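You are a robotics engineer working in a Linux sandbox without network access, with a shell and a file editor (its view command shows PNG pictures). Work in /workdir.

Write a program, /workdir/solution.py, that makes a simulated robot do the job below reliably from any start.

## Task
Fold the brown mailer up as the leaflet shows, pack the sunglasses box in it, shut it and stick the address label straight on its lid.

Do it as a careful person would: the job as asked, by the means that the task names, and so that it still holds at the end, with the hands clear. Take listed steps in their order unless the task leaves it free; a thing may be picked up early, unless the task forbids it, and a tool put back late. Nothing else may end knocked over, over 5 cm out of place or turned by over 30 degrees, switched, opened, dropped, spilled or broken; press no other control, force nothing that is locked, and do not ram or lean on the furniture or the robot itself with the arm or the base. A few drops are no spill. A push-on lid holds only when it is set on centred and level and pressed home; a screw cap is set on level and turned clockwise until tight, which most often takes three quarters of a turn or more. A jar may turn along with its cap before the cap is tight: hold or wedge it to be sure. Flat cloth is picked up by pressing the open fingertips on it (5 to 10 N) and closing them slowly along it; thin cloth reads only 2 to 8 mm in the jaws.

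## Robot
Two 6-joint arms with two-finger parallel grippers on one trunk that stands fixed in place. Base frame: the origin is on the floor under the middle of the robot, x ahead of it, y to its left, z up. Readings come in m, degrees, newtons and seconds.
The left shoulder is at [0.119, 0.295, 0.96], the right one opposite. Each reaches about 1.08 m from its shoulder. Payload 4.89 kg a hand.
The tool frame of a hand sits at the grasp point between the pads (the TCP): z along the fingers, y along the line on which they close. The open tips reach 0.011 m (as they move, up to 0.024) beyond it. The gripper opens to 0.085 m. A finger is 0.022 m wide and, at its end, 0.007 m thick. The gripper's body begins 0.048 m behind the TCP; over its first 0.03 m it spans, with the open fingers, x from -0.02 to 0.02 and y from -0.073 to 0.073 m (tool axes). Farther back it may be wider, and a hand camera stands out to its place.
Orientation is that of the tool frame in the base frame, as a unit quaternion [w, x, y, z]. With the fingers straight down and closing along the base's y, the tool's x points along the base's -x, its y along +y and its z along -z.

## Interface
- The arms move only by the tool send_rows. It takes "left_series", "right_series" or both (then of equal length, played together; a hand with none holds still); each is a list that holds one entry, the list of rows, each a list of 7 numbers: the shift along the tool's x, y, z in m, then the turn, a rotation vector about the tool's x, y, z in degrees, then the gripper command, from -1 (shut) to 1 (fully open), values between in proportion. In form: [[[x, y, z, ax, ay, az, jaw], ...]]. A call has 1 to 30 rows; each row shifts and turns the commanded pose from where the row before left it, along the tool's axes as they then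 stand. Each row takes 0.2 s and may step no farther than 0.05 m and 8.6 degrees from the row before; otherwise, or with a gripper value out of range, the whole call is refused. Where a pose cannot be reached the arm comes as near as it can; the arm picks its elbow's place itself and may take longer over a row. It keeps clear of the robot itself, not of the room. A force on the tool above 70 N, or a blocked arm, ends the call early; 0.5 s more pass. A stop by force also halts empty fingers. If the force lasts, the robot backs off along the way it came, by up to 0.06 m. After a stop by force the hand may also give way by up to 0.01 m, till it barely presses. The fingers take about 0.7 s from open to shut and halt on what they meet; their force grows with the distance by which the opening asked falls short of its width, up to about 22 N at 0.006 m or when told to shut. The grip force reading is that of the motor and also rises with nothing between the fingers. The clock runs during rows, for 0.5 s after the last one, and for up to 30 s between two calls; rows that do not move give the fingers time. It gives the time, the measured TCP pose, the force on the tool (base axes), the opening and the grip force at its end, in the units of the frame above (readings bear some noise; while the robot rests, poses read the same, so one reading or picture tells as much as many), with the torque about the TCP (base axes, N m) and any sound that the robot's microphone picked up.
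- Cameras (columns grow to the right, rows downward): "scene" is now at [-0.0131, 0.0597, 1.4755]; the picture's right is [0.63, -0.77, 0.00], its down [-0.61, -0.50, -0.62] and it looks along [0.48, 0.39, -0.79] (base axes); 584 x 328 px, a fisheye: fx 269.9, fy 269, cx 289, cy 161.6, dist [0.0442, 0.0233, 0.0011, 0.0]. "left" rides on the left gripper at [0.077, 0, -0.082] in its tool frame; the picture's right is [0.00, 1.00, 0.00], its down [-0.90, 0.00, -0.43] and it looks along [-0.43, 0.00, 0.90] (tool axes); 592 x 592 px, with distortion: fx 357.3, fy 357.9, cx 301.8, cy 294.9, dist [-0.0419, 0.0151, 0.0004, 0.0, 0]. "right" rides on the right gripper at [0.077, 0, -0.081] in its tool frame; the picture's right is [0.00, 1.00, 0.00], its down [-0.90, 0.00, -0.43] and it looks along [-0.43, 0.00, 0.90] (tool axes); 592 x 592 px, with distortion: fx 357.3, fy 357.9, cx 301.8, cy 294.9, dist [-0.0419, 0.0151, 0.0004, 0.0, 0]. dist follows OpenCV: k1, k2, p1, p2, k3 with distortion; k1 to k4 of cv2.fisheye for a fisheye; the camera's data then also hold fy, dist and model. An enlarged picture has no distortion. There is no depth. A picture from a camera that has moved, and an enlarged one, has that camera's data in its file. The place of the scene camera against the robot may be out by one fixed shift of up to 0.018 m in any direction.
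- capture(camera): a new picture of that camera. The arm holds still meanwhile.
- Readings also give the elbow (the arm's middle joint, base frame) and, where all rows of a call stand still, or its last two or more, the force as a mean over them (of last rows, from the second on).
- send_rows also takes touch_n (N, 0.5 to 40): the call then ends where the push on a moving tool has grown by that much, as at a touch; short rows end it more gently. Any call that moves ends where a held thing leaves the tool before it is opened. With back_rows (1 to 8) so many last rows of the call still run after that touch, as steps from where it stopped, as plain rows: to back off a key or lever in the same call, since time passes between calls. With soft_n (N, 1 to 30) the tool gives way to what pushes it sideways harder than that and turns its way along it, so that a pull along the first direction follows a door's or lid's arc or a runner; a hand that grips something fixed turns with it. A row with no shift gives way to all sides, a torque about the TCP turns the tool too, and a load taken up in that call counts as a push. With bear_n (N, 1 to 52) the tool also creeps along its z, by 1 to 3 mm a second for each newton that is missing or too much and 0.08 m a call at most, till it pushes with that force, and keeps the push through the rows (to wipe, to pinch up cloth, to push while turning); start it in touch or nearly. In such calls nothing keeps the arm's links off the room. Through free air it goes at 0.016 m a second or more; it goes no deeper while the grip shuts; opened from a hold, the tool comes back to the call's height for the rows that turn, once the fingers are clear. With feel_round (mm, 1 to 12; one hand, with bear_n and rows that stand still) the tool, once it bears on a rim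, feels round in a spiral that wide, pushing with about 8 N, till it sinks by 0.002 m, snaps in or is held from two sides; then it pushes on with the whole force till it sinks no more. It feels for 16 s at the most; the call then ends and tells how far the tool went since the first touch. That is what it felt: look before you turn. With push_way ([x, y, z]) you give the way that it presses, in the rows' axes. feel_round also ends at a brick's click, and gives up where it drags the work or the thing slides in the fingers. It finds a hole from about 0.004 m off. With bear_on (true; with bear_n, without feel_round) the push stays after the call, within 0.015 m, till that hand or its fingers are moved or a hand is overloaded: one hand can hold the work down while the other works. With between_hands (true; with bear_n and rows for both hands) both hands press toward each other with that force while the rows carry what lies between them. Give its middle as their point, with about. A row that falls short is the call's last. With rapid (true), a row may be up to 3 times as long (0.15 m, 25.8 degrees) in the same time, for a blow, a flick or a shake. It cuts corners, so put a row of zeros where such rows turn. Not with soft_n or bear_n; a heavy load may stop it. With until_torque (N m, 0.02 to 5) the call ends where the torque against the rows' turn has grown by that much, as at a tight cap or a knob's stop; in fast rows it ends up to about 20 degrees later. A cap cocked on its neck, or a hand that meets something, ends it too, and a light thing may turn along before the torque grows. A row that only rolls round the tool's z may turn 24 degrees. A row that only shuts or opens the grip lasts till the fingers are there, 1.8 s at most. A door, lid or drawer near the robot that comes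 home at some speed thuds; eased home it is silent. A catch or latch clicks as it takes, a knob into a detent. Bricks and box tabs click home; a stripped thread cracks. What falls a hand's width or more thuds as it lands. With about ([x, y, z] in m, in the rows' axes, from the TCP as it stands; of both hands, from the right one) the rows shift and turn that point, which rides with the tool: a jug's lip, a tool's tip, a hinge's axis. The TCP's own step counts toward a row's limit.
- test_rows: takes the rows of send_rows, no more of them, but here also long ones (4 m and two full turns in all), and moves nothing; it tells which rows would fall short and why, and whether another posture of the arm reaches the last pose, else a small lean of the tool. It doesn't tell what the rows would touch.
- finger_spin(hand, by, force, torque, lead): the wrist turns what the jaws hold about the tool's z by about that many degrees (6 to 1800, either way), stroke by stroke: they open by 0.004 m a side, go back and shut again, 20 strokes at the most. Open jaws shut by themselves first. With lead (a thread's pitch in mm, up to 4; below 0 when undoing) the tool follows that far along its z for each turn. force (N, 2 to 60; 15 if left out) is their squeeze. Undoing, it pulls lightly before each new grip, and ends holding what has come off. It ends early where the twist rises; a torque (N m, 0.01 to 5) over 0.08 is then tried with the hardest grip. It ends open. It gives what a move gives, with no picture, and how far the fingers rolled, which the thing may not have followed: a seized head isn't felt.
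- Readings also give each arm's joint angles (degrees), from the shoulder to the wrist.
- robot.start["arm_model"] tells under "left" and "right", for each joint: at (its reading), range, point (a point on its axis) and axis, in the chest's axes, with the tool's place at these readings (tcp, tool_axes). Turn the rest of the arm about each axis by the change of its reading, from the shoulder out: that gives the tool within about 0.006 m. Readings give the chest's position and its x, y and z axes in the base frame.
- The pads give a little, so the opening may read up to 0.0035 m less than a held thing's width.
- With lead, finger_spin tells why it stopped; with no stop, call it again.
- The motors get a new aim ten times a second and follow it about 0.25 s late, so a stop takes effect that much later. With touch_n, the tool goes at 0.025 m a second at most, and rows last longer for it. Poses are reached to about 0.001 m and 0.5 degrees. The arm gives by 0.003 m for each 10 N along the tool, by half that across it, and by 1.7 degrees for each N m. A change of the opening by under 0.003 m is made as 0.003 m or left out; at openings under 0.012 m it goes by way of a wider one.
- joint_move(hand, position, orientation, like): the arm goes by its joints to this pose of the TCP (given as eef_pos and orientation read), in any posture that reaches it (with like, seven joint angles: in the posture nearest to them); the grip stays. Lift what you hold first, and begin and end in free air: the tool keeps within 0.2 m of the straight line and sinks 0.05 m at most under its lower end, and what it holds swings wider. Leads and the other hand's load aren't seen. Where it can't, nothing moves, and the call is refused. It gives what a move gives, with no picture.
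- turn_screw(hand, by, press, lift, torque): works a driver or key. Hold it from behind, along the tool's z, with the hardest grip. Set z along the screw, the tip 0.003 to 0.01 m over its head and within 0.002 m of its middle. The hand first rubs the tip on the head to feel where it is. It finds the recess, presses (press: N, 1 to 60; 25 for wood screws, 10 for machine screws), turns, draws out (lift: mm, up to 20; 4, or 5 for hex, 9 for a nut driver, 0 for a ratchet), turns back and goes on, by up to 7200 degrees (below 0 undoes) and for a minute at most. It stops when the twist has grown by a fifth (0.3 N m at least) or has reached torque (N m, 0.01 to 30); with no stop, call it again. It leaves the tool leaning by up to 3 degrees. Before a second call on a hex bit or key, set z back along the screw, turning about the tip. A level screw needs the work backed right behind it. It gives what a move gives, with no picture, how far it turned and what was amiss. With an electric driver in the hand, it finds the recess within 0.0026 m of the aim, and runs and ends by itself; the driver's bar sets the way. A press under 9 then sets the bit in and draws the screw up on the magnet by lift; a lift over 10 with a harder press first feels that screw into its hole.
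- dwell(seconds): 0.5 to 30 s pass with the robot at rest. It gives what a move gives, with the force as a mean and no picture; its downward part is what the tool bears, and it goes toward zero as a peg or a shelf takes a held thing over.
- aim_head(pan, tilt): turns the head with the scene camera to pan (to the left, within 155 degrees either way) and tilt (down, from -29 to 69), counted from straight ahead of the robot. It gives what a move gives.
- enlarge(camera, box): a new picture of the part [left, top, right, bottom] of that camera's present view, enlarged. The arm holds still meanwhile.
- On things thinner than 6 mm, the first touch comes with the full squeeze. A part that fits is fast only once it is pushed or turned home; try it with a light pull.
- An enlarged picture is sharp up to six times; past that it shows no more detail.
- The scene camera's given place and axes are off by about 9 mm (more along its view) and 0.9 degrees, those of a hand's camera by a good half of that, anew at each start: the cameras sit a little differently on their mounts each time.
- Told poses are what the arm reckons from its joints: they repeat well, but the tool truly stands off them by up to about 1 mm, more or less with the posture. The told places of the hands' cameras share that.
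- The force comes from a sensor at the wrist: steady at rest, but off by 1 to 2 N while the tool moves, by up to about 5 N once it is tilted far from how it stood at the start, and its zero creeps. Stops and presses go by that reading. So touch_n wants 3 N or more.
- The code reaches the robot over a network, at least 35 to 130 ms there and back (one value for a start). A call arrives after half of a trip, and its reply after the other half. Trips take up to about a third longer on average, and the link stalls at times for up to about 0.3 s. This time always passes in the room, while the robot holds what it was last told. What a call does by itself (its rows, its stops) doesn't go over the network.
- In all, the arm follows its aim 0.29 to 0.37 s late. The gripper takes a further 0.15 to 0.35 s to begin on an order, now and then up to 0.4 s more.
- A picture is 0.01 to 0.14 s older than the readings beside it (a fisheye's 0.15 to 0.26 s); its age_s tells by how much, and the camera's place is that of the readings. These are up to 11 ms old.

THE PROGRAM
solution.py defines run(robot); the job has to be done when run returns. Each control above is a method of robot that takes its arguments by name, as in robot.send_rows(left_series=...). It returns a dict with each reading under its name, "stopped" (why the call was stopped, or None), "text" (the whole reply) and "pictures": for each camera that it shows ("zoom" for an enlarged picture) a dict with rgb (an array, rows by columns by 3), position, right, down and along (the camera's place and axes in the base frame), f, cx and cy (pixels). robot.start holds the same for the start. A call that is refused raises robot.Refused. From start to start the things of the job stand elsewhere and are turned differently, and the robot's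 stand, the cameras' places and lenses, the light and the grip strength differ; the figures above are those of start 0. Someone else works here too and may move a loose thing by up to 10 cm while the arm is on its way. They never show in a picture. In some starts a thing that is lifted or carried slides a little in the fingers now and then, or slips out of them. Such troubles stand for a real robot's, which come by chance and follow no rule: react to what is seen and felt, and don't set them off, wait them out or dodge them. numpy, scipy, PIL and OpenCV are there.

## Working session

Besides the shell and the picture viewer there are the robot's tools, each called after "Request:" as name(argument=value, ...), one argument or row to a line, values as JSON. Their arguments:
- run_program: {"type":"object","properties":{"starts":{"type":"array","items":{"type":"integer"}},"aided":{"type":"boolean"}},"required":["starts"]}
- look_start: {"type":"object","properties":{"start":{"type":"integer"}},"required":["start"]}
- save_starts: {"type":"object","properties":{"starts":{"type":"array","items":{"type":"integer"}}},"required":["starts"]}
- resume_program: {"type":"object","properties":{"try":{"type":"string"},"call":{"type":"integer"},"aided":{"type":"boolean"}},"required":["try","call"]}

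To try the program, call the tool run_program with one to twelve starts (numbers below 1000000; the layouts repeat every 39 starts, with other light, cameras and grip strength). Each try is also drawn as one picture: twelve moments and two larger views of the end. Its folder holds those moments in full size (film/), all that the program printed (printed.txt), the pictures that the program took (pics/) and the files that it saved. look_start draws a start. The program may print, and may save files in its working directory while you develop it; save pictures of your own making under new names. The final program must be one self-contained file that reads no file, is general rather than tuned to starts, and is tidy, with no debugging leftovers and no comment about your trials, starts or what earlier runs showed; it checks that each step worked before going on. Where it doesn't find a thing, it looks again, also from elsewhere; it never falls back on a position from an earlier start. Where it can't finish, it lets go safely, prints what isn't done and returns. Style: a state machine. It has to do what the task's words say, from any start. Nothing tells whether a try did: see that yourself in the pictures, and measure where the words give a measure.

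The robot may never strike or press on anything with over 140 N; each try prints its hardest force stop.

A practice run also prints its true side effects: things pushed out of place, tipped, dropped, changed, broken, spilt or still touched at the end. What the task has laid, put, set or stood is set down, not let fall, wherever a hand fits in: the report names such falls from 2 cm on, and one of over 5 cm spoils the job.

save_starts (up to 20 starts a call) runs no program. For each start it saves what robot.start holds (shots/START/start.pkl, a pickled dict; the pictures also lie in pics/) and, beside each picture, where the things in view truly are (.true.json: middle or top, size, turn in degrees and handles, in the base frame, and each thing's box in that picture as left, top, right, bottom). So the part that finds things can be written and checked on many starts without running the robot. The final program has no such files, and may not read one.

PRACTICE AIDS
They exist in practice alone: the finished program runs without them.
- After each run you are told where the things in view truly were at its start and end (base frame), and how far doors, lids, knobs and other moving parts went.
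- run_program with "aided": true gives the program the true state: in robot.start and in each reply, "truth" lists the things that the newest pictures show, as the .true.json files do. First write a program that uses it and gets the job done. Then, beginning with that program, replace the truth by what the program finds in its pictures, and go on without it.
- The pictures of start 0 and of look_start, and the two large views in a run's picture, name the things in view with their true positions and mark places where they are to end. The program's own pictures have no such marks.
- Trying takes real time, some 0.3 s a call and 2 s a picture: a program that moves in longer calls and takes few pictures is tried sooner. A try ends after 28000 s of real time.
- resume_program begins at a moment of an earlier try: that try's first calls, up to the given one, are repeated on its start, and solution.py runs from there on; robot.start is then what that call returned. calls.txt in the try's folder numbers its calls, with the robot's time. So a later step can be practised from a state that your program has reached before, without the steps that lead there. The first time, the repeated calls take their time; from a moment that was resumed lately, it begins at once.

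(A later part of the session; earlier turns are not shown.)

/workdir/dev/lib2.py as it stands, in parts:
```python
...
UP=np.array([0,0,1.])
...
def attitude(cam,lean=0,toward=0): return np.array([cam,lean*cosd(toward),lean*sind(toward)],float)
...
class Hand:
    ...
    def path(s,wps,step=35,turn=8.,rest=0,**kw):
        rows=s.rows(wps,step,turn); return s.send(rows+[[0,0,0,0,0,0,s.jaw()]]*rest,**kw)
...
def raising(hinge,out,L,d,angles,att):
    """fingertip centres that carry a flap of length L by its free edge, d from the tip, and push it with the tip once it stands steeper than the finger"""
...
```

```bash
cd /workdir; cat dev/steps.py; cat dev/go.sh dev/lg.sh; cat dev/tbl.py
```

```text
def table(c):
    for xy,o,yaw in TB:
        if np.linalg.norm(np.array(xy)*1000-c.M.c[:2])<3:
            c.T=T=Frame(o,yaw); return Frame(T.out((277,-132,0)),yaw)
def drag(c,H,shift):
    att=attitude(270+wrap(c.G.yaw-c.M.yaw)); p=np.array([0,35,3.]); H.finger=0
    H.fly((np.r_[H.tip()[:2],max(H.tip()[2],150)],),(p+UP*150,att,0),(p+UP*20,)); H.to(p-UP*8,step=4,touch_n=5)
    H.still(4,bear_n=15); t=H.tip(); H.to(t+shift*(1.2+4/np.linalg.norm(shift)),step=8,bear_n=15); H.rep('drag'); H.draw(100)
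def turn(c,H,a):
    s=np.sign(a); piv=np.array([0,-25,0.]); p=np.array([s*(83+11),256,0.5]); H.finger=0; cam=0 if s>0 else 180
    if abs(wrap(cam+c.M.yaw-H.mid()))>110: cam+=180
    H.fly((np.r_[H.tip()[:2],max(H.tip()[2],100)],),(p+(s*15,0,100),attitude(cam),0),(p+(s*15,0,12),))
    H.path([(p+(s*15,0,0),),(p,)]+[(piv+Rz(b)@(p-piv),attitude(cam+b)) for b in np.linspace(0,a,12)[1:]],step=8); H.rep('turn')
    t=H.tip(); H.fly((t+Rz(a)@(s*6,0,0),),(t+Rz(a)@(s*6,0,100),))
def align(c):
    H=c.N
    for i in range(10):
        a=wrap(c.G.yaw-c.M.yaw); d=c.M.into(c.G.c); log('off',d,a)
        if abs(a)>1.5: turn(c,H,np.clip(a,-35,35))
        elif np.linalg.norm(d)>6: drag(c,H,d)
        else: return
        H.park(); c.zoom()
def back1(c,top=68):
    P,W=c.Fa,c.N; s=W.side; P.finger=W.finger=0; to=90-55*s
    h=np.array([80*s,59,1.5]); att=attitude(to+180,42,to); d=heading(to)
    pa=attitude(270,25,270-45*s); p=np.array([-25*s,-85,3.]); w=raising(h,V,217,20,np.linspace(7,top,12),att); q=(w[0][0]-d*4)*(1,1,0)+UP*11
    W.fly((q+d*30+UP*120,att,0),(q+d*40,))
    P.fly((p+P.back(pa)*150,pa,0),(p+UP*15,)); P.to(p-UP*13,step=4,rest=2); P.rep('seesaw'); c.zoom((0,120,30),55)
    W.to(q,step=12); W.rep('under'); P.air(p+UP*30,step=6); c.zoom((0,120,30),55)
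    P.pin(0,25,pa,high=60); c.fix(); P.rep('pinned')
    W.path(w,step=15,rest=2); W.rep('up')
    W.fly(*raising(h,V,217,20,np.linspace(top,22,8),att),step=25); W.air(W.tip()+d*40); c.zoom((0,120,30),55)
def back2(c,top=140,n=3):
    P,W=c.Fa,c.N; s=W.side
    P.draw(100); P.pin(-s*185,0,attitude(270,15,270-45*s),high=100)
    h=np.array([30*s,59,1.5]); W.finger=0; att=lambda a: attitude(270,np.interp(a,(30,70),(20,12)),np.interp(a,(60,120),(90,90-70*s)))
    go=lambda *A: raising(h,V,237,22,np.concatenate([np.linspace(a,b,int(abs(b-a)/6)+2) for a,b in zip(A,A[1:])]),att)
    w=go(20,top); W.fly((W.tip()+V*30,),(w[0][0]+V*10,w[0][1]))
    W.path(w,step=20,rest=2); W.rep('over'); c.zoom((0,40,60),55)
    for i in range(n-1): W.path(go(top,100,top),step=20,rest=2); W.rep('over')
    W.fly(*go(top,60),step=25); W.fly((W.tip()+(0,15,100),),((s*60,0,300),)); P.draw(); c.zoom((0,40,60),55)
def front(c,top=139,n=3):
    P,W=c.N,c.Fa; s=P.side; W.finger=0; to=270-15*s; att=attitude(to+180,40,to); h=np.array([-s*45,-59,1.5])
    go=lambda *A: raising(h,-V,63,16,np.concatenate([np.linspace(a,b,int(abs(b-a)/10)+2) for a,b in zip(A,A[1:])]),att)
    w=go(0,top); q=w[0][0]-UP*10
    W.air(q+(-s*60,-40,170),att,0)
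    P.pin(s*45,12,attitude(270,25,90-90*s)); c.fix()
    W.fly((q+(0,-30,60),),(q+(0,-30,0),),(q,)); W.rep('under'); c.fix()
    W.path(w,step=10,rest=2); W.rep('over')
    for i in range(n-1): W.path(go(top,90,top),step=10,rest=2); W.rep('over')
    W.fly(*go(top,50),step=15); W.air(W.tip()+(0,-40,100)); W.park(); P.draw(); c.zoom((0,0,40),45)
def station(c,s):
    p=c.T.out((262,-65,0)); d=c.Fa.base-p; return Frame(p,np.degrees(np.arctan2(d[1],d[0]))-(90-90*s)-3)
def carry(c,G,wall=73):
    H=c.N; H.finger=0; M=c.M; a=wrap(G.yaw-c.T.yaw)-wrap(M.yaw-c.T.yaw); w=-V*cosd(wall)+UP*sind(wall)
    cam=min((0,180),key=lambda k:abs(wrap(k+M.yaw+a/2-H.mid()))); att=attitude(cam,90-wall,270); p=np.array([30,-59,1.5])+w*30
    H.fly((p+w*130,att,45),(p,)); H.still(1,gap=0); H.rep('held'); W=[]
    for k in np.linspace(0,1,13)[1:]:
        W.append((M.into(M.c+(G.c-M.c)*k**2)+Rz(a*k)@p,attitude(cam+a*k,90-wall,270+a*k)))
    H.path(W,step=20,turn=6); H.still(1,gap=40); c.M=G; getattr(c.r,'place',id)(G); H.air(p+w*130); c.zoom()
def ear(c,s,f,wall=75,top=155,n=1):
    W=c.Fa; W.finger=0; w=V*f*cosd(wall)+UP*sind(wall); inn=-V*f*sind(wall)+UP*cosd(wall); h=np.array([s*95,f*59,1.5])+w*20; o=90-90*s
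    if f<0: att=lambda a: attitude(o-s*10,30,o-s*10)
    else: att=lambda a: attitude(o-s*np.interp(a,(40,140),(0,45)),np.interp(a,(40,140),(36,30)),o-s*np.interp(a,(40,140),(0,45)))
    w=sweep(h,s*U,inn,42,np.linspace(-22,top,16),att); b=W.back(w[0][1])
    W.fly((w[0][0]+b*130,w[0][1],0),w[0]); W.rep('at ear')
    W.path(w[:8],step=10); W.rep('half')
    W.path(w[8:],step=10,rest=2); W.rep('ear')
    W.fly(*sweep(h,s*U,inn,42,np.linspace(top,60,8),att),step=15); W.draw(130); W.rep('free')
def hold(c,s): c.N.pin(-s*50,-5,attitude(270,35,90+90*s))
def lift(c,s,top=95):
    W=c.Fa; W.finger=0; o=90-90*s; h=np.array([s*98.3,0,1.5]); att=attitude(o,35,o)
    w=raising(h,s*U,132,18,np.linspace(0,top,14),att); q=w[0][0]-UP*12
    W.fly((q+(s*35,0,140),att,0),(q+(s*35,0,0),),(q,)); W.path(w,step=12,rest=2); W.rep('lifted')
    W.fly(*raising(h,s*U,132,18,np.linspace(top,35,7),att),step=20); W.air(W.tip()+(s*35,0,20)); W.rep('free')
def crease(c,s,rest=47):
    W=c.Fa; W.finger=0; o=90-90*s; h=np.array([s*98.3,0,1.5]); e=lambda a: s*U*cosd(a)+UP*sind(a)
    pose=lambda a,b: (h+e(a)*63+e(a+(b-a)/2)*7+e(b)*32,attitude(270,90-b,o))
    p,att=pose(rest,rest); W.fly((p+e(rest)*70,att,55),(p,)); W.still(1,gap=0); W.rep('pinched')
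    W.path([pose(rest+(20-rest)*k,rest+(105-rest)*k) for k in np.linspace(0,1,9)[1:]],step=10,turn=5,rest=2); W.rep('bent')
    W.path([pose(20+(45-20)*k,105+(82-105)*k) for k in np.linspace(0,1,5)[1:]],step=10,turn=5); W.still(1,gap=60); W.air(W.tip()+e(82)*60); W.rep('free')
def roll(c,s):
    W=c.Fa; o=90-90*s; W.use(attitude(270),s*U); P=lambda u,z,l,g: ((s*u,0,z),attitude(270,l,o),g)
    W.fly(P(215,90,50,50),P(190,35,55,50)); W.rep('start')
    for w in (P(160,45,55,50),P(130,55,55,50),P(102,52,48,50),P(101,50,25,50),P(101,50,0,52),P(101,35,0,55),P(101,18,0,55)):
        W.path([w],step=6,turn=4); W.rep()
    for g in (45,35,25,18,12,4):
        W.path([P(101,16,0,g)],rest=3); W.rep()
    c.zoom((s*90,0,30),25); W.to(*P(112,16,0,35),rest=3); W.rep('open'); W.air((s*112,0,120))
#!/bin/bash
# usage: dev/go.sh 'body of run()'
cd /workdir; cat dev/lib2.py dev/tbl.py dev/steps.py > solution.py; printf 'def run(robot):\n    c=Ctx(robot)\n%s\n' "$(echo "$1" | sed 's/^/    /')" >> solution.py; python -m py_compile solution.py; date
#!/bin/bash
cd /workdir; date; d=$(ls -d runs/*/|tail -1); echo $d; cat $d/log.txt; grep -A12 Traceback $d/printed.txt
TB=[([0.529, -0.215], [613, 93], -90.0), ([0.677, -0.15], [663, 143], -90.0), ([0.706, -0.21], [663, 143], -90.0), ([0.616, 0.289], [474, 535], -45.0), ([0.728, 0.382], [403, 605], -45.0), ([0.644, 0.346], [474, 535], -45.0), ([0.731, 0.36], [509, 570], -45.0)]
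```

```bash
cd /workdir; cat dev/dry.py; cat dev/kin.py; cat dev/lay.py; cat dev/cam.py; tail -15 solution.py
```

```text
"""offline dry run: python dev/dry.py '<body>' [layouts]  -> worst reach / clearances per call"""
import sys,os,re,pickle,numpy as np
sys.path.insert(0,'/workdir/dev'); from kin import Arm
from scipy.spatial.transform import Rotation as Rot
from scipy.spatial.distance import cdist
os.chdir('/tmp')
tb=pickle.load(open('/workdir/dev/tb.pkl','rb'))
def tipz(g): return -32.6+np.sqrt(57.2**2-(g/2-5.5)**2)
def box(x,y,b,n=3):
    return np.array([(i,j,-k) for i in np.linspace(*x,n) for j in np.linspace(*y,n) for k in np.linspace(*b,n)])
FIX=np.vstack([box((-58,-30),(-20,20),(83,125)),box((65,100),(-14,14),(83,120)),box((20,65),(-12,12),(100,120)),box((-21,21),(-44,44),(48,100),4)]+[[(38*np.cos(a),38*np.sin(a),-b) for a in np.arange(0,6.28,.5) for b in (100,120,140)]])
def grip(g):
    t=tipz(g); P=[FIX]; k=g/85
    for b,y,x in ((-t,g/2+7,11),(-t+7,g/2+13.5,11),(-t+37,g/2+20,11),(25+10*k,30+48*k,15),(45,48+30*k,18),(65,66+12*k,18),(80+15*k,55+23*k,21)):
        P.append([(i*x,j*y,-b) for i in(-1,0,1) for j in(-1,1)])
    P.append([(i*11,j*g/2,t-d) for i in(-1,1) for j in(-1,1) for d in(0,18,37)])
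    return np.vstack(P)
def seg(a,b,r,n=6): return np.c_[np.linspace(a,b,n),np.full(n,r)]
def body(h,p,R,g):
    p=p*1000; z=R[:,2]; W=p-242*z; sg=1 if h=='left' else -1; S0=np.array([60,420*sg,960.]); D=W-S0
    a=np.arctan2(D[1],D[0])+sg*np.arcsin(min(1,133/np.hypot(*D[:2]))); rad=np.array([np.cos(a),np.sin(a),0]); lat=-sg*np.array([-np.sin(a),np.cos(a),0])
    d=np.cross(lat,z)*sg; sw=np.linalg.norm(d); d=-d/sw; W1=W+99.7*d; x,y=(W1-S0)@rad,(W1-S0)[2]; L=np.hypot(x,y)
    Lc=np.clip(L,40,816.9); el=180-np.degrees(np.arccos((425**2+392**2-Lc**2)/2/425/392)); sh=np.arctan2(y,x)+np.arccos((425**2+Lc**2-392**2)/2/425/Lc)
    E=S0+425*(rad*np.cos(sh)+np.array([0,0,np.sin(sh)]))+6*lat; F=W1-127*lat
    roll=np.degrees(np.arctan2(np.cross(d,R[:,0])@z,d@R[:,0])); G=p+grip(g)@R.T
    C=np.vstack([seg(S0+138*lat,E+131*lat,60,10),seg(E+150*lat,E-10*lat,60,4),seg(E,F,42,12),seg(F-20*lat,W1,42),seg(W1+20*d,W,42),seg(W-20*z,W+100*z,42),seg(S0-[0,0,100],S0+[0,0,10],62,3)])
    return np.vstack([np.c_[G,np.zeros(len(G))],C]),len(G),dict(reach=817-L,elbow=164-el,shoulder=95+90-np.degrees(sh),roll=175-abs(roll),wrist=np.degrees(np.arcsin(min(sw,1))))
def dbox(X,lo,hi):
    d=np.maximum(np.array(lo)-X[:,:3],X[:,:3]-np.array(hi)); return (np.linalg.norm(np.maximum(d,0),axis=1)+np.minimum(d.max(1),0)-X[:,3]).min()
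class Dry:
    class Refused(Exception): pass
    def __init__(s,n):
        s.start=dict(pickle.load(open(f'/workdir/shots/{n}/start.pkl','rb'))); o,y=tb[n]; a=np.radians(y)
        s.TR=Rot.from_euler('z',a).as_matrix(); s.To=np.array([o[0]*1000,o[1]*1000,740]); s.arm={h:Arm(h) for h in('left','right')}
        s.q={h:np.array(s.start[h+'_joint angles'])[[0,1,3,4,5,6]] for h in s.arm}; s.g={h:85. for h in s.arm}
        s.pose={h:s.arm[h].fk(s.q[h])[:2] for h in s.arm}; s.n=0; s.score=(99,''); s.m=[277,-132,0]; s.yaw=y; s.out=[]; s.t=0; s.lid=False
        s.B={h:body(h,*s.pose[h],85) for h in s.arm}; s.start=s.reply()
    def reply(s,stopped=None):
        c=(s.To+s.TR@s.m)/1000; r=dict(stopped=stopped,text='',time=s.t,truth=[dict(name='brown mailer',centre=c,yaw=s.yaw)])
        r['pictures']={'scene':dict(position=np.array([0,0,1.5]),right=[0,-1,0],down=[-1,0,0],along=[0,0,-1],dist=[0,0],cx=0,cy=0,f=100,rgb=np.zeros((300,500,3)))}
        for h,(p,R) in s.pose.items():
            x,y,z,w=Rot.from_matrix(R).as_quat(); r.update({h+'_eef_pos':p,h+'_orientation':[w,x,y,z],h+'_gripper_width':s.g[h]/1000,h+'_ft_force':[0,0,0],h+'_ft_torque':[0,0,0]})
        return r
    def place(s,G): s.m=list((G.c-s.To)@s.TR); s.yaw=G.yaw
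    def capture(s,**k): s.n+=1; return s.reply()
    enlarge=dwell=aim_head=capture
    def send_rows(s,**kw):
        s.n+=1; worst={}; stop=None
        def note(k,v,lim):
            s.score=min(s.score,(v-lim,k))
            if v<lim: worst[k]=min(v,worst.get(k,1e9))
        hs=[h for h in s.arm if h+'_series' in kw]
        for i in range(len(kw[hs[0]+'_series'][0])):
            s.t+=.2
            for h in hs:
                r=kw[h+'_series'][0][i]; p,R=s.pose[h]; assert np.linalg.norm(r[:3])<=.05 and np.linalg.norm(r[3:6])<=8.6,(s.n,r)
                p,R=p+R@r[:3],R@Rot.from_rotvec(r[3:6],degrees=True).as_matrix(); s.g[h]=(r[6]+1)*42.5; s.pose[h]=p,R
                s.B[h]=X,k,J=body(h,p,R,s.g[h])
                for nm,lim in(('reach',8),('elbow',3),('shoulder',4),('roll',5),('wrist',15)): note(nm,J[nm],lim)
                Y=s.B['left' if h=='right' else 'right'][0]
                note('arms',(cdist(X[:,:3],Y[:,:3])-X[:,3:]-Y[:,3]).min(),35)
                note('slab',dbox(np.vstack([X[:k],X[k+14:-3]]),(-200,-520,0),(170,520,800)),40)
                note('self',(cdist(X[:k,:3],X[k:k+26,:3])-X[k:k+26,3]).min(),25)
                T=np.c_[(X[:,:3]-s.To)@s.TR,X[:,3]]
                for nm,lo,hi,lim in (('table',(-500,-162,-40),(730,420,0),-1),('board',(-500,-135,0),(30,200,12),5),('parts',(-400,-100,0),(10,200,55),10),('temples',(-200,120,0),(10,190,145),15),('label',(480,10,0),(720,260,78),10),('teal',(520,-155,0),(730,110,36),4),('wall',(728,-2000,-700),(900,900,2000),20)): note(nm,dbox(T,lo,hi),lim)
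                T2=T.copy(); T2[:,1]-=.33*np.clip(T[:,2],0,215); note('leaflet',dbox(T2,(130,290,0),(480,330,215)),15)
                if s.lid:
                    c=s.To+s.TR@s.m; Q=(X[k:,:3]-c)@Rot.from_euler('z',s.yaw,degrees=True).as_matrix(); Q[:,1]-=.2*np.clip(Q[:,2],0,235); Q=np.c_[Q,X[k:,3]]
                    note('lid',min(dbox(Q,(-145,50,0),(145,75,175)),dbox(Q,(-85,50,0),(85,75,235))),15)
                if 'touch_n' in kw and T[:k,2].min()<3.5: stop='touch'
            if stop: break
        s.t+=.6
        if worst:
            f=sys._getframe(1)
            while f.f_code.co_name in('send','path','fly','air','to','still','pin','draw','park'): f=f.f_back
            s.out.append(('%s:%d'%(f.f_code.co_name,f.f_lineno-s.line0)+hs[0][0],worst))
        return s.reply(stop)
if __name__=='__main__':
    lib=''.join(open('/workdir/dev/'+f).read() for f in('lib2.py','tbl.py')); src=lib+open('/workdir/dev/steps.py').read(); Dry.line0=lib.count('\n')
    res={}
    for n in map(int,sys.argv[2:] or (2,31,8,4,22,35,11,17)):
        g={}; exec(src,g); d=Dry(n); g['c']=g['Ctx'](d); g['c'].L.park(); g['c'].R.park(); d.out=[]; g['c'].T=g['Frame'](d.To,d.yaw); exec(sys.argv[1],g)
        for k,w in d.out:
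            for a,v in w.items(): e=res.setdefault(k,{}).setdefault(a,{}); e[n]=min(v,e.get(n,1e9))
    print('calls',d.n,'time %.0f'%d.t)
    for k,w in res.items(): print(k,'; '.join('%s %.0f(%s)'%(a,min(e.values()),','.join(map(str,sorted(e,key=e.get)[:3]))+'+'*(len(e)>3)) for a,e in w.items()))
import numpy as np, pickle
from scipy.spatial.transform import Rotation as Rot
AM=pickle.load(open('/workdir/shots/0/start.pkl','rb'))['arm_model']
IDX=[0,1,3,4,5,6]
def rod(a,t):
    K=np.array([[0,-a[2],a[1]],[a[2],0,-a[0]],[-a[1],a[0],0]]); return np.eye(3)+np.sin(t)*K+(1-np.cos(t))*K@K
class Arm:
    def __init__(s,h,am=AM):
        m=am[h]; s.h=h
        s.at=np.array(m['at'])[IDX]; s.rng=np.array(m['range'])[IDX]
        s.pt=np.array(m['point'])[IDX]+[0,0,.96]; ax=np.array(m['axis'])[IDX]; s.ax=ax/np.linalg.norm(ax,axis=1)[:,None]
        s.tcp=np.array(m['tcp'])+[0,0,.96]; s.R=Rot.from_matrix(np.array(m['tool_axes']).T).as_matrix()
    def fk(s,q):
        R=np.eye(3); t=np.zeros(3); P=[];A=[]
        for i in range(6):
            P.append(R@s.pt[i]+t); A.append(R@s.ax[i])
            Ri=rod(s.ax[i],np.radians(q[i]-s.at[i])); t=t+R@(s.pt[i]-Ri@s.pt[i]); R=R@Ri
        return R@s.tcp+t,R@s.R,np.array(P),np.array(A)
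    def ik(s,p,R,q0,it=40):
        q=np.array(q0,float)
        for _ in range(it):
            pc,Rc,P,A=s.fk(q)
            e=np.r_[p-pc,0.3*Rot.from_matrix(R@Rc.T).as_rotvec()]
            n=np.linalg.norm(e)
            if n<2e-5: break
            if n>0.1: e*=0.1/n
            J=np.vstack([np.cross(A,pc-P).T,0.3*A.T])
            q=np.clip(q+np.degrees(J.T@np.linalg.solve(J@J.T+1e-5*np.eye(6),e)),s.rng[:,0],s.rng[:,1])
        return q,n
HOME={'left':[0,10,100,110,90,0],'right':[0,10,100,110,90,0]}
if __name__=='__main__':
    np.set_printoptions(precision=4,suppress=True)
    a=Arm('left'); p,R,P,A=a.fk([30.9,47.9,96.7,166.8,61.7,40.5]); print(p,Rot.from_matrix(R).as_quat(),P)
    a=Arm('right'); p,R,P,A=a.fk([-22.1,-37.3,158.6,150.1,80.6,-59.3]); print(p,Rot.from_matrix(R).as_quat(),P)
import pickle,json,glob,numpy as np
tb=pickle.load(open('/workdir/dev/tb.pkl','rb'))
def things(s):
    T={}
    for f in glob.glob(f'/workdir/shots/{s}/pics/*.true.json'):
        for t in json.load(open(f))['things']: T.setdefault(t['name'],t)
    return T
def tf(s,p):
    o,y=tb[s]; a=np.radians(y); d=np.array(p[:2])-np.array(o[:2]); return np.array([d[0]*np.cos(a)+d[1]*np.sin(a),-d[0]*np.sin(a)+d[1]*np.cos(a)])*1000
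if __name__=='__main__':
  for s in sorted(tb):
    T=things(s); y=tb[s][1]; out='%2d %s'%(s,'A' if abs(y+45)<10 else 'B')
    for n in('brown mailer','sunglasses box','address label'):
        if n in T:
            t=T[n]; p=tf(s,t['centre']); r=(t['yaw']-y+180)%360-180; out+=' | %4.0f %4.0f %4.0f'%(*p,r)
            if n[0]=='s': out+=' tmin %3.0f'%(p[0]-77.5*abs(np.cos(np.radians(r)))-27*abs(np.sin(np.radians(r))))
        else: out+=' | -'
    print(out)
import numpy as np, cv2, json, pickle
from PIL import Image
def project(pic, P):
    P=np.asarray(P,float); d=P-np.array(pic['position'])
    x=d@np.array(pic['right']); y=d@np.array(pic['down']); z=d@np.array(pic['along'])
    f=pic['f']; fy=pic.get('fy',f); m=pic.get('model'); k=pic.get('dist')
    if m=='fisheye':
        r=np.hypot(x,y)+1e-12; th=np.arctan2(r,z); t2=th*th
        td=th*(1+k[0]*t2+k[1]*t2**2+k[2]*t2**3+k[3]*t2**4); a=x/r*td; b=y/r*td
        bad=th>1.45
    else:
        bad=z<1e-3; z=np.maximum(z,1e-3); a=x/z; b=y/z
        if k is not None:
            r2=a*a+b*b; bad=bad|(r2>2.2); s=1+k[0]*r2+k[1]*r2**2+k[4]*r2**3
            a,b=a*s+2*k[2]*a*b+k[3]*(r2+2*a*a), b*s+k[2]*(r2+2*b*b)+2*k[3]*a*b
    uv=np.stack([pic['cx']+f*a, pic['cy']+fy*b],-1)
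    uv[bad]=-1e4
    return uv
def load(path):
    pic=json.load(open(path[:-4]+'.json')); pic['rgb']=np.array(Image.open(path).convert('RGB')); return pic
def rect(pic, c, ex, ey, w, h, res):
    # picture of plane: columns along ex, rows along -ey
    us=(np.arange(int(w/res))+.5)*res-w/2; vs=h/2-(np.arange(int(h/res))+.5)*res
    U,V=np.meshgrid(us,vs)
    P=np.array(c)+U[...,None]*np.array(ex)+V[...,None]*np.array(ey)
    uv=project(pic,P).astype(np.float32)
    return cv2.remap(pic['rgb'],uv[...,0],uv[...,1],cv2.INTER_LINEAR)
    W.path([pose(20+(45-20)*k,105+(82-105)*k) for k in np.linspace(0,1,5)[1:]],step=10,turn=5); W.still(1,gap=60); W.air(W.tip()+e(82)*60); W.rep('free')
def roll(c,s):
    W=c.Fa; o=90-90*s; W.use(attitude(270),s*U); P=lambda u,z,l,g: ((s*u,0,z),attitude(270,l,o),g)
    W.fly(P(215,90,50,50),P(190,35,55,50)); W.rep('start')
    for w in (P(160,45,55,50),P(130,55,55,50),P(102,52,48,50),P(101,50,25,50),P(101,50,0,52),P(101,35,0,55),P(101,18,0,55)):
        W.path([w],step=6,turn=4); W.rep()
    for g in (45,35,25,18,12,4):
        W.path([P(101,16,0,g)],rest=3); W.rep()
    c.zoom((s*90,0,30),25); W.to(*P(112,16,0,35),rest=3); W.rep('open'); W.air((s*112,0,120))
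def run(robot):
    c=Ctx(robot)
    c.T=Frame((613,93),-90); back1(c); log('BACK1',c.n)
    if 'bw=' not in nz(c.last): return
    back2(c); log('BACK2',c.n); front(c); log('FRONT',c.n); s=-1
    carry(c,station(c,s)); hold(c,s); log('HELD',c.n); c.zoom((-90,0,30),30); ear(c,s,-1); ear(c,s,1); c.zoom((-90,0,30),25); log('EARS',c.n)
```

View /workdir/shots/2/pics/000_scene.png

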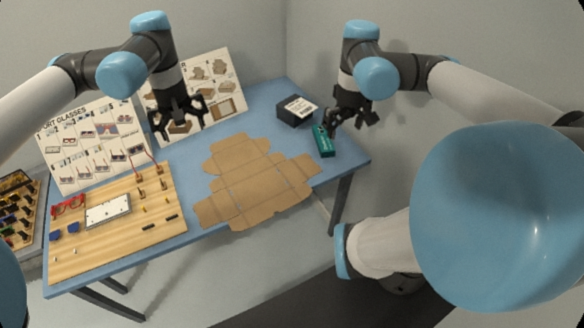

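```bash
cd /workdir; python - <<'E'
s=open('dev/steps.py').read()
s=s.replace("w=raising(h,V,217,20,np.linspace(7,top,12),att); q=(w[0][0]-d*4)*(1,1,0)+UP*11","w=raising(h,V,217,20,np.linspace(9,top,12),att); q=(w[0][0]-d*4)*(1,1,0)+UP*11")
open('dev/steps.py','w').write(s)
E
python dev/dry.py 'back1(c); back2(c); front(c)' 2 22
python - <<'E'
import sys; sys.path.insert(0,'/workdir/dev')
import os; os.chdir('/tmp')
exec(open('/workdir/dev/lib2.py').read())
s=1;to=90-55*s
h=np.array([80*s,59,1.5]); att=attitude(to+180,42,to)
for w in raising(h,V,217,20,np.linspace(9,68,12),att): print(w[0])
E
```

```text
calls 47 time 121
back1:27r label -10(2)
back1:29r label -10(2)
back1:31r label 5(2)
front:48l slab 12(2)
front:49l slab 17(2)
[ 75.7 270.7  10.9]
[ 75.7 267.   30.3]
[ 75.7 261.4  49.3]
[ 75.7 254.2  67.7]
[ 75.7 245.3  85.5]
[ 75.7 234.8 102.3]
[ 75.7 222.8 118.2]
[ 75.7 209.4 132.9]
[ 75.7 194.6 146.4]
[ 75.7 178.7 158.4]
[ 75.7 161.6 169. ]
[ 80.  145.7 178.9]
```

Request:
resume_program(
  try="runs/015_start2",
  call=28,
  aided=true,
)

```text
start 2: the program crashed; ended at 198 s after 49 calls; force stops 0; side effects: none; picture: runs/020_start2/film.png
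truly, at the start (base frame, m): brown mailer middle [0.529, -0.215, 0.741], turned -86.0 degrees; sunglasses box middle [0.608, -0.525, 0.758], turned -19.0 degrees; brown mailer inside top [0.533, -0.215, 0.743], turned -86.0 degrees; address label middle [0.771, -0.518, 0.815], turned -73.0 degrees; brown mailer right front ear middle [0.448, -0.341, 0.741], turned to -0.0 degrees (shut 90.0, open 0.0); brown mailer right inner wall middle [0.542, -0.414, 0.741], turned to 0.0 degrees (shut 90.0, open 0.0); brown mailer right wall top middle [0.539, -0.38, 0.741], turned to 0.0 degrees (shut 90.0, open 0.0); brown mailer right outer wall middle [0.537, -0.345, 0.741], turned to -0.0 degrees (shut 90.0, open 0.0); brown mailer left wall top middle [0.519, -0.05, 0.741], turned to 0.0 degrees (shut 90.0, open 0.0); brown mailer left inner wall middle [0.517, -0.016, 0.741], turned to 0.0 degrees (shut 90.0, open 0.0); brown mailer left outer wall middle [0.521, -0.085, 0.741], turned to -0.0 degrees (shut 90.0, open 0.0); brown mailer left back ear middle [0.611, -0.089, 0.741], turned to 0.0 degrees (shut 90.0, open 0.0); ear grip middle [0.613, 0.093, 0.764], turned -90.0 degrees; brow pad middle [0.543, 0.093, 0.754], turned -90.0 degrees; brown mailer left front ear middle [0.433, -0.1, 0.741], turned to -0.0 degrees (shut 90.0, open 0.0); side shield middle [0.686, 0.093, 0.772], turned -90.0 degrees
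truly, at the end (base frame, m): brown mailer middle [0.547, -0.171, 0.741], turned -54.0 degrees; sunglasses box middle [0.608, -0.525, 0.758], turned -19.0 degrees; brown mailer inside top [0.55, -0.168, 0.743], turned -54.0 degrees; address label middle [0.771, -0.518, 0.815], turned -73.0 degrees; brown mailer front wall middle [0.492, -0.211, 0.771], turned to 71.4 degrees (shut 90.0, open 0.0); brown mailer right front ear middle [0.563, -0.309, 0.77], turned to -1.2 degrees (shut 90.0, open 0.0); brown mailer right outer wall middle [0.624, -0.275, 0.742], turned to 0.2 degrees (shut 90.0, open 0.0); brown mailer back wall middle [0.602, -0.13, 0.772], turned to 72.5 degrees (shut 90.0, open 0.0); brown mailer left front ear middle [0.42, -0.114, 0.77], turned to -1.2 degrees (shut 90.0, open 0.0); brown mailer right wall top middle [0.645, -0.303, 0.742], turned to -0.0 degrees (shut 90.0, open 0.0); brown mailer right back ear middle [0.674, -0.228, 0.77], turned to -0.2 degrees (shut 90.0, open 0.0); brown mailer lid middle [0.623, -0.115, 0.857], turned to 1.0 degrees (shut 90.0, open 0.0); brown mailer left outer wall middle [0.47, -0.066, 0.742], turned to 0.0 degrees (shut 90.0, open 0.0); brown mailer right inner wall middle [0.665, -0.331, 0.742], turned to -0.0 degrees (shut 90.0, open 0.0); brown mailer right lid wing middle [0.689, -0.203, 0.857], turned to 0.0 degrees (shut 90.0, open 0.0); brown mailer left back ear middle [0.53, -0.033, 0.77], turned to -0.2 degrees (shut 90.0, open 0.0)
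truly, parts that move: brown mailer right front ear turns from 90 (shut) to 0 (open) degrees: -0 at the start, -2.4 to -0 on the way, -1.2 at the end; brown mailer right inner wall turns from 90 (shut) to 0 (open) degrees: 0 at the start, 0 to 0 on the way, -0 at the end; brown mailer right wall top turns from 90 (shut) to 0 (open) degrees: 0 at the start, 0 to 0 on the way, -0 at the end; brown mailer right outer wall turns from 90 (shut) to 0 (open) degrees: -0 at the start, -0 to 0.3 on the way, 0.2 at the end; brown mailer left wall top turns from 90 (shut) to 0 (open) degrees: 0 at the start, -0.5 to 0 on the way, -0.5 at the end; brown mailer left inner wall turns from 90 (shut) to 0 (open) degrees: 0 at the start, 0 to 0.6 on the way, 0.4 at the end; brown mailer left outer wall turns from 90 (shut) to 0 (open) degrees: -0 at the start, -0 to -0 on the way, 0 at the end; brown mailer left back ear turns from 90 (shut) to 0 (open) degrees: 0 at the start, -0.2 to 0 on the way, -0.2 at the end
Traceback (most recent call last):
  File "solution.py", line 219, in run
    carry(c,station(c,s)); hold(c,s); log('HELD',c.n); c.zoom((-90,0,30),30); ear(c,s,-1); ear(c,s,1); c.zoom((-90,0,30),25); log('EARS',c.n)
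    ~~~~~^^^^^^^^^^^^^^^^
  File "solution.py", line 184, in carry
    H.path(W,step=20,turn=6); H.still(1,gap=40); c.M=G; getattr(c.r,'place',id)(G); H.air(p+w*130); c.zoom()
                                                        ~~~~~~~~~~~~~~~~~~~~~~~^^^
TypeError: Robot.__getattr__.<locals>.call() takes 0 positional arguments but 1 was given
```

```bash
cd /workdir; dev/lg.sh; ls runs/020_start2 runs/020_start2/pics; cat runs/020_start2/calls.txt | cut -c1-120 | tail -55
```

```text
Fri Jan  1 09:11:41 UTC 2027
runs/020_start2/
4 seesaw l [-24.6 -85.4  -9.5] [-2.2  0.6  1.1] g0 bw=-1 fw=-1
  moved [-0. -3.] 0.0
5 zoom bw=-1 fw=-1
6 under r [ 72.1 269.1  11.1] [-1.  -0.8  1.3] g0 bw=-1 fw=-1
8 zoom fw=-1
  moved [-0. -1.] 1.0
11 pinned l [-2.8 23.5  5.9] [-6.1 -3.4 29. ] g0 bw=6 fw=-1 lid=4
12 up r [ 79.8 144.9 178.9] [-1.9  1.   0.3] g0 bw=60 fw=-1 lid=12 tuck=2
15 zoom bw=24 fw=-1 tuck=1
BACK1 15
22 over r [  29.3 -100.3  147.9] [0.  0.1 0.9] g0 fw=-1 liw=1 lid=9 tuck=2
23 zoom fw=-1 liw=1 lid=9 tuck=2
25 over r [  29.6 -100.2  147.9] [-0.2  0.1  0.5] g0 fw=-1 liw=1 lid=7 tuck=2
27 over r [  29.5 -100.   147.6] [-0.3  0.4  1.4] g0 fw=-1 liw=1 lid=7 tuck=2
31 zoom lid=1 tuck=2
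BACK2 31
36 under l [ -44.4 -120.8  -28.6] [-2.6 -0.5 -0.4] g0 bw=74 fw=-1 lid=1
37 over l [-44.4 -26.9  35.9] [-2.6 -3.5  2.5] g0 bw=74 fw=135 lfe=-2 lid=1 rfe=-2
38 over l [-44.8 -27.1  35.6] [-3.  -3.2  2. ] g0 bw=74 fw=135 lfe=-2 lid=1 rfe=-2
39 over l [-44.9 -26.9  35.4] [-2.7 -3.5  1.8] g0 bw=74 fw=136 lfe=-2 lid=1 rfe=-2
45 zoom bw=74 fw=77 lid=1 rfe=-1 tuck=2
FRONT 45
47 held r [ 31.  -66.4  26.8] [0.  0.2 0.3] g3 bw=74 fw=73 lfe=-1 lid=1 rfe=-1
Traceback (most recent call last):
  File "solution.py", line 219, in run
    carry(c,station(c,s)); hold(c,s); log('HELD',c.n); c.zoom((-90,0,30),30); ear(c,s,-1); ear(c,s,1); c.zoom((-90,0,30),25); log('EARS',c.n)
    ~~~~~^^^^^^^^^^^^^^^^
  File "solution.py", line 184, in carry
    H.path(W,step=20,turn=6); H.still(1,gap=40); c.M=G; getattr(c.r,'place',id)(G); H.air(p+w*130); c.zoom()
                                                        ~~~~~~~~~~~~~~~~~~~~~~~^^^
TypeError: Robot.__getattr__.<locals>.call() takes 0 positional arguments but 1 was given
runs/020_start2:
calls.txt
film
film.png
log.txt
pics
printed.txt
solution.py

runs/020_start2/pics:
039_zoom.json
039_zoom.png
040_scene.json
040_scene.png
045_zoom.json
045_zoom.png
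049_zoom.json
049_zoom.png
058_zoom.json
058_zoom.png
069_zoom.json
069_zoom.png
080_zoom.json
080_zoom.png
099_zoom.json
099_zoom.png
23 51.7 s send_rows
24 53.2 s send_rows
25 54.1 s send_rows
26 55.8 s send_rows
27 58.9 s send_rows
28 59.1 s enlarge
29 59.2 s capture
30 63.5 s send_rows
31 67.5 s send_rows
32 70.2 s send_rows
33 70.3 s enlarge
34 71.9 s send_rows
35 74.4 s send_rows
36 74.5 s enlarge
37 76.5 s send_rows
38 78.7 s send_rows
39 81.0 s send_rows
40 86.7 s send_rows
41 89.2 s send_rows
42 90.5 s send_rows
43 90.7 s enlarge
44 92.4 s send_rows
45 95.0 s send_rows
46 97.3 s send_rows
47 99.6 s send_rows
48 103.3 s send_rows
49 110.0 s send_rows
50 113.7 s send_rows
51 113.9 s enlarge
52 120.8 s send_rows
53 121.9 s send_rows
54 128.6 s send_rows
55 129.7 s send_rows
56 133.6 s send_rows
57 137.2 s send_rows
58 139.2 s send_rows
59 139.4 s enlarge
60 145.9 s send_rows
61 149.7 s send_rows
62 152.2 s send_rows
63 154.5 s send_rows
64 157.0 s send_rows
65 162.7 s send_rows
66 167.0 s send_rows
67 171.3 s send_rows
68 174.3 s send_rows
69 176.1 s send_rows
70 183.0 s send_rows
71 184.7 s send_rows
72 186.8 s send_rows
73 187.0 s enlarge
74 191.9 s send_rows
75 193.7 s send_rows
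76 196.8 s send_rows
77 198.3 s send_rows
```

View /workdir/runs/020_start2/film.png

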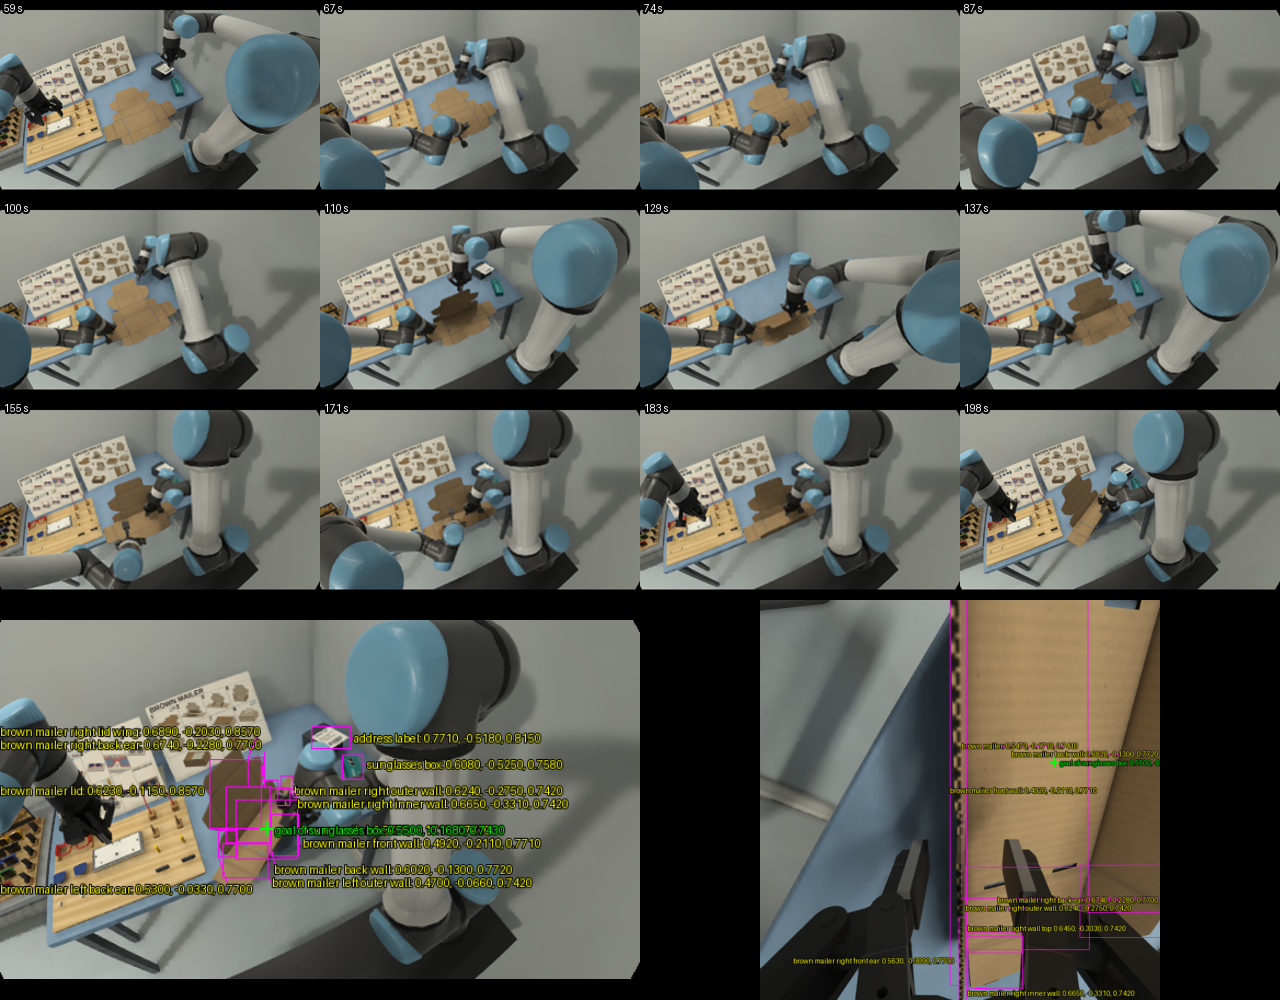

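```bash
cd /workdir; sed -i "s/getattr(c.r,'place',id)(G)/getattr(type(c.r),'place',lambda *a:0)(c.r,G)/" dev/steps.py
dev/go.sh "c.T=Frame((613,93),-90); s=-1
c.N.draw(); c.zoom(); hold(c,s); log('HELD',c.n); c.zoom((-90,0,30),30); ear(c,s,-1); ear(c,s,1); c.zoom((-90,0,30),25); log('EARS',c.n)
lift(c,s); c.zoom((-120,0,30),30); log('LIFT',c.n); crease(c,s); c.zoom((-120,0,30),30); log('CREASE',c.n)"
```

```text
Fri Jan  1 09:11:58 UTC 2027
```

Request:
resume_program(
  try="runs/020_start2",
  call=77,
  aided=true,
)

```text
start 2: the program ran to its end; ended at 272 s after 30 calls; force stops 0; side effects: po mailer is still touched; picture: runs/021_start2/film.png
truly, at the start (base frame, m): brown mailer middle [0.529, -0.215, 0.741], turned -86.0 degrees; sunglasses box middle [0.608, -0.525, 0.758], turned -19.0 degrees; brown mailer inside top [0.533, -0.215, 0.743], turned -86.0 degrees; address label middle [0.771, -0.518, 0.815], turned -73.0 degrees; brown mailer right front ear middle [0.448, -0.341, 0.741], turned to -0.0 degrees (shut 90.0, open 0.0); brown mailer right inner wall middle [0.542, -0.414, 0.741], turned to 0.0 degrees (shut 90.0, open 0.0); brown mailer right wall top middle [0.539, -0.38, 0.741], turned to 0.0 degrees (shut 90.0, open 0.0); brown mailer right outer wall middle [0.537, -0.345, 0.741], turned to -0.0 degrees (shut 90.0, open 0.0); brown mailer left wall top middle [0.519, -0.05, 0.741], turned to 0.0 degrees (shut 90.0, open 0.0); brown mailer left inner wall middle [0.517, -0.016, 0.741], turned to 0.0 degrees (shut 90.0, open 0.0); brown mailer left outer wall middle [0.521, -0.085, 0.741], turned to -0.0 degrees (shut 90.0, open 0.0); brown mailer left back ear middle [0.611, -0.089, 0.741], turned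 to 0.0 degrees (shut 90.0, open 0.0); ear grip middle [0.613, 0.093, 0.764], turned -90.0 degrees; brow pad middle [0.543, 0.093, 0.754], turned -90.0 degrees; brown mailer left front ear middle [0.433, -0.1, 0.741], turned to -0.0 degrees (shut 90.0, open 0.0); side shield middle [0.686, 0.093, 0.772], turned -90.0 degrees
truly, at the end (base frame, m): brown mailer middle [0.548, -0.171, 0.741], turned -54.0 degrees; sunglasses box middle [0.608, -0.525, 0.758], turned -19.0 degrees; brown mailer inside top [0.551, -0.168, 0.743], turned -54.0 degrees; brown mailer right outer wall middle [0.625, -0.275, 0.742], turned to 0.5 degrees (shut 90.0, open 0.0); brown mailer right front ear middle [0.564, -0.309, 0.77], turned to -1.2 degrees (shut 90.0, open 0.0); brown mailer left inner wall middle [0.455, -0.045, 0.82], turned to 32.0 degrees (shut 90.0, open 0.0); brown mailer right back ear middle [0.677, -0.226, 0.769], turned to -0.2 degrees (shut 90.0, open 0.0); brown mailer front wall middle [0.492, -0.212, 0.771], turned to 70.5 degrees (shut 90.0, open 0.0); brown mailer back wall middle [0.605, -0.128, 0.771], turned to 67.4 degrees (shut 90.0, open 0.0); brown mailer left wall top middle [0.461, -0.052, 0.787], turned to 1.4 degrees (shut 90.0, open 0.0); brown mailer left lid wing middle [0.567, -0.02, 0.854], turned to 0.0 degrees (shut 90.0, open 0.0); brown mailer right inner wall middle [0.666, -0.331, 0.742], turned to -0.0 degrees (shut 90.0, open 0.0); brown mailer left back ear middle [0.526, -0.063, 0.779], turned to 79.3 degrees (shut 90.0, open 0.0); brown mailer left outer wall middle [0.476, -0.073, 0.763], turned to 43.2 degrees (shut 90.0, open 0.0); brown mailer left front ear middle [0.453, -0.117, 0.779], turned to 79.8 degrees (shut 90.0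, open 0.0); brown mailer right lid wing middle [0.698, -0.197, 0.854], turned to 0.0 degrees (shut 90.0, open 0.0)
truly, parts that move: brown mailer right front ear turns from 90 (shut) to 0 (open) degrees: -0 at the start, -2.4 to -0 on the way, -1.2 at the end; brown mailer right inner wall turns from 90 (shut) to 0 (open) degrees: 0 at the start, 0 to 0 on the way, -0 at the end; brown mailer right wall top turns from 90 (shut) to 0 (open) degrees: 0 at the start, 0 to 0 on the way, -0 at the end; brown mailer right outer wall turns from 90 (shut) to 0 (open) degrees: -0 at the start, -0 to 0.5 on the way, 0.5 at the end; brown mailer left wall top turns from 90 (shut) to 0 (open) degrees: 0 at the start, -0.5 to 12.8 on the way, 1.4 at the end; brown mailer left inner wall turns from 90 (shut) to 0 (open) degrees: 0 at the start, -0.1 to 66.2 on the way, 32 at the end; brown mailer left outer wall turns from 90 (shut) to 0 (open) degrees: -0 at the start, -0 to 89 on the way, 43.2 at the end; brown mailer left back ear turns from 90 (shut) to 0 (open) degrees: 0 at the start, -0.2 to 151.3 on the way, 79.3 at the end
```

```bash
cd /workdir; dev/lg.sh; ls runs/021*/pics | grep png
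```

```text
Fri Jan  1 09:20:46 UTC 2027
runs/021_start2/
3 zoom bw=72 fw=71 lfe=-1 lid=1 rfe=-1 tuck=1
HELD 6
7 zoom bw=72 fw=71 lfe=-1 lid=1 rfe=-1
8 at ear l [-131.6  -87.8   14.8] [-1.8  1.2 -0.3] g0 bw=72 fw=71 rfe=-1
9 half l [-127.7  -34.8   28.7] [-2.4 -0.  -0.1] g0 bw=72 fw=80 lfe=57 rfe=-1
10 ear l [-61.1 -38.9  28.3] [-2.7  1.7  0.3] g0 bw=72 fw=71 lfe=152 rfe=-1
12 free l [-185.2  -45.1  141.9] [-1.5  1.  -0.5] g0 bw=72 fw=70 lfe=80 lid=1 rfe=-1
13 at ear l [-129.7   88.    14. ] [-1.2  1.5 -0.6] g0 bw=72 fw=70 rfe=-1
14 half l [-126.9   35.7   28.7] [-1.8  1.8 -0.2] g0 bw=80 fw=70 lbe=56 lfe=80 rfe=-1
15 ear l [-61.3  38.4  27.4] [-2.4  0.  -0.4] g0 bw=69 fw=70 lbe=151 lfe=80 lid=1 rfe=-1
17 free l [-197.2   24.7  141.9] [-1.2  0.9 -0.9] g0 bw=67 fw=70 lbe=79 lid=1 rfe=-1
18 zoom bw=67 fw=70 lbe=79 lid=1 rfe=-1
EARS 18
20 lifted l [-98.2   0.7 115.7] [-1.9  0.6 -0.4] g0 bw=67 fw=70 lbe=89 lfe=89 liw=6 low=89 lwt=7 rfe=-1
22 free l [-241.1    0.2   74.3] [-0.6  1.3 -1.2] g0 bw=67 fw=70 liw=1 low=43 lwt=1 lid=1 rfe=-1
23 zoom bw=67 fw=70 liw=1 low=43 lwt=1 lid=1 rfe=-1
LIFT 23
25 pinched l [-165.1   -0.1   73.3] [-1.8  2.3 -0.7] g3 bw=67 fw=70 lbe=79 lfe=80 low=47 rfe=-1
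26 bent l [-153.1    0.2   61.1] [-2.6 -0.1  1.9] g3 bw=67 fw=70 lbe=79 lfe=80 liw=66 low=26 lwt=13 rfe=-1
29 free l [-158.4    1.   146.6] [-0.4  0.8 -0.5] g60 bw=67 fw=70 lbe=79 liw=32 low=43 lwt=1 rfe=-1
30 zoom bw=67 fw=70 lbe=79 liw=32 low=43 lwt=1 rfe=-1
CREASE 30
106_scene.png
108_zoom.png
113_zoom.png
126_zoom.png
132_zoom.png
140_zoom.png
```

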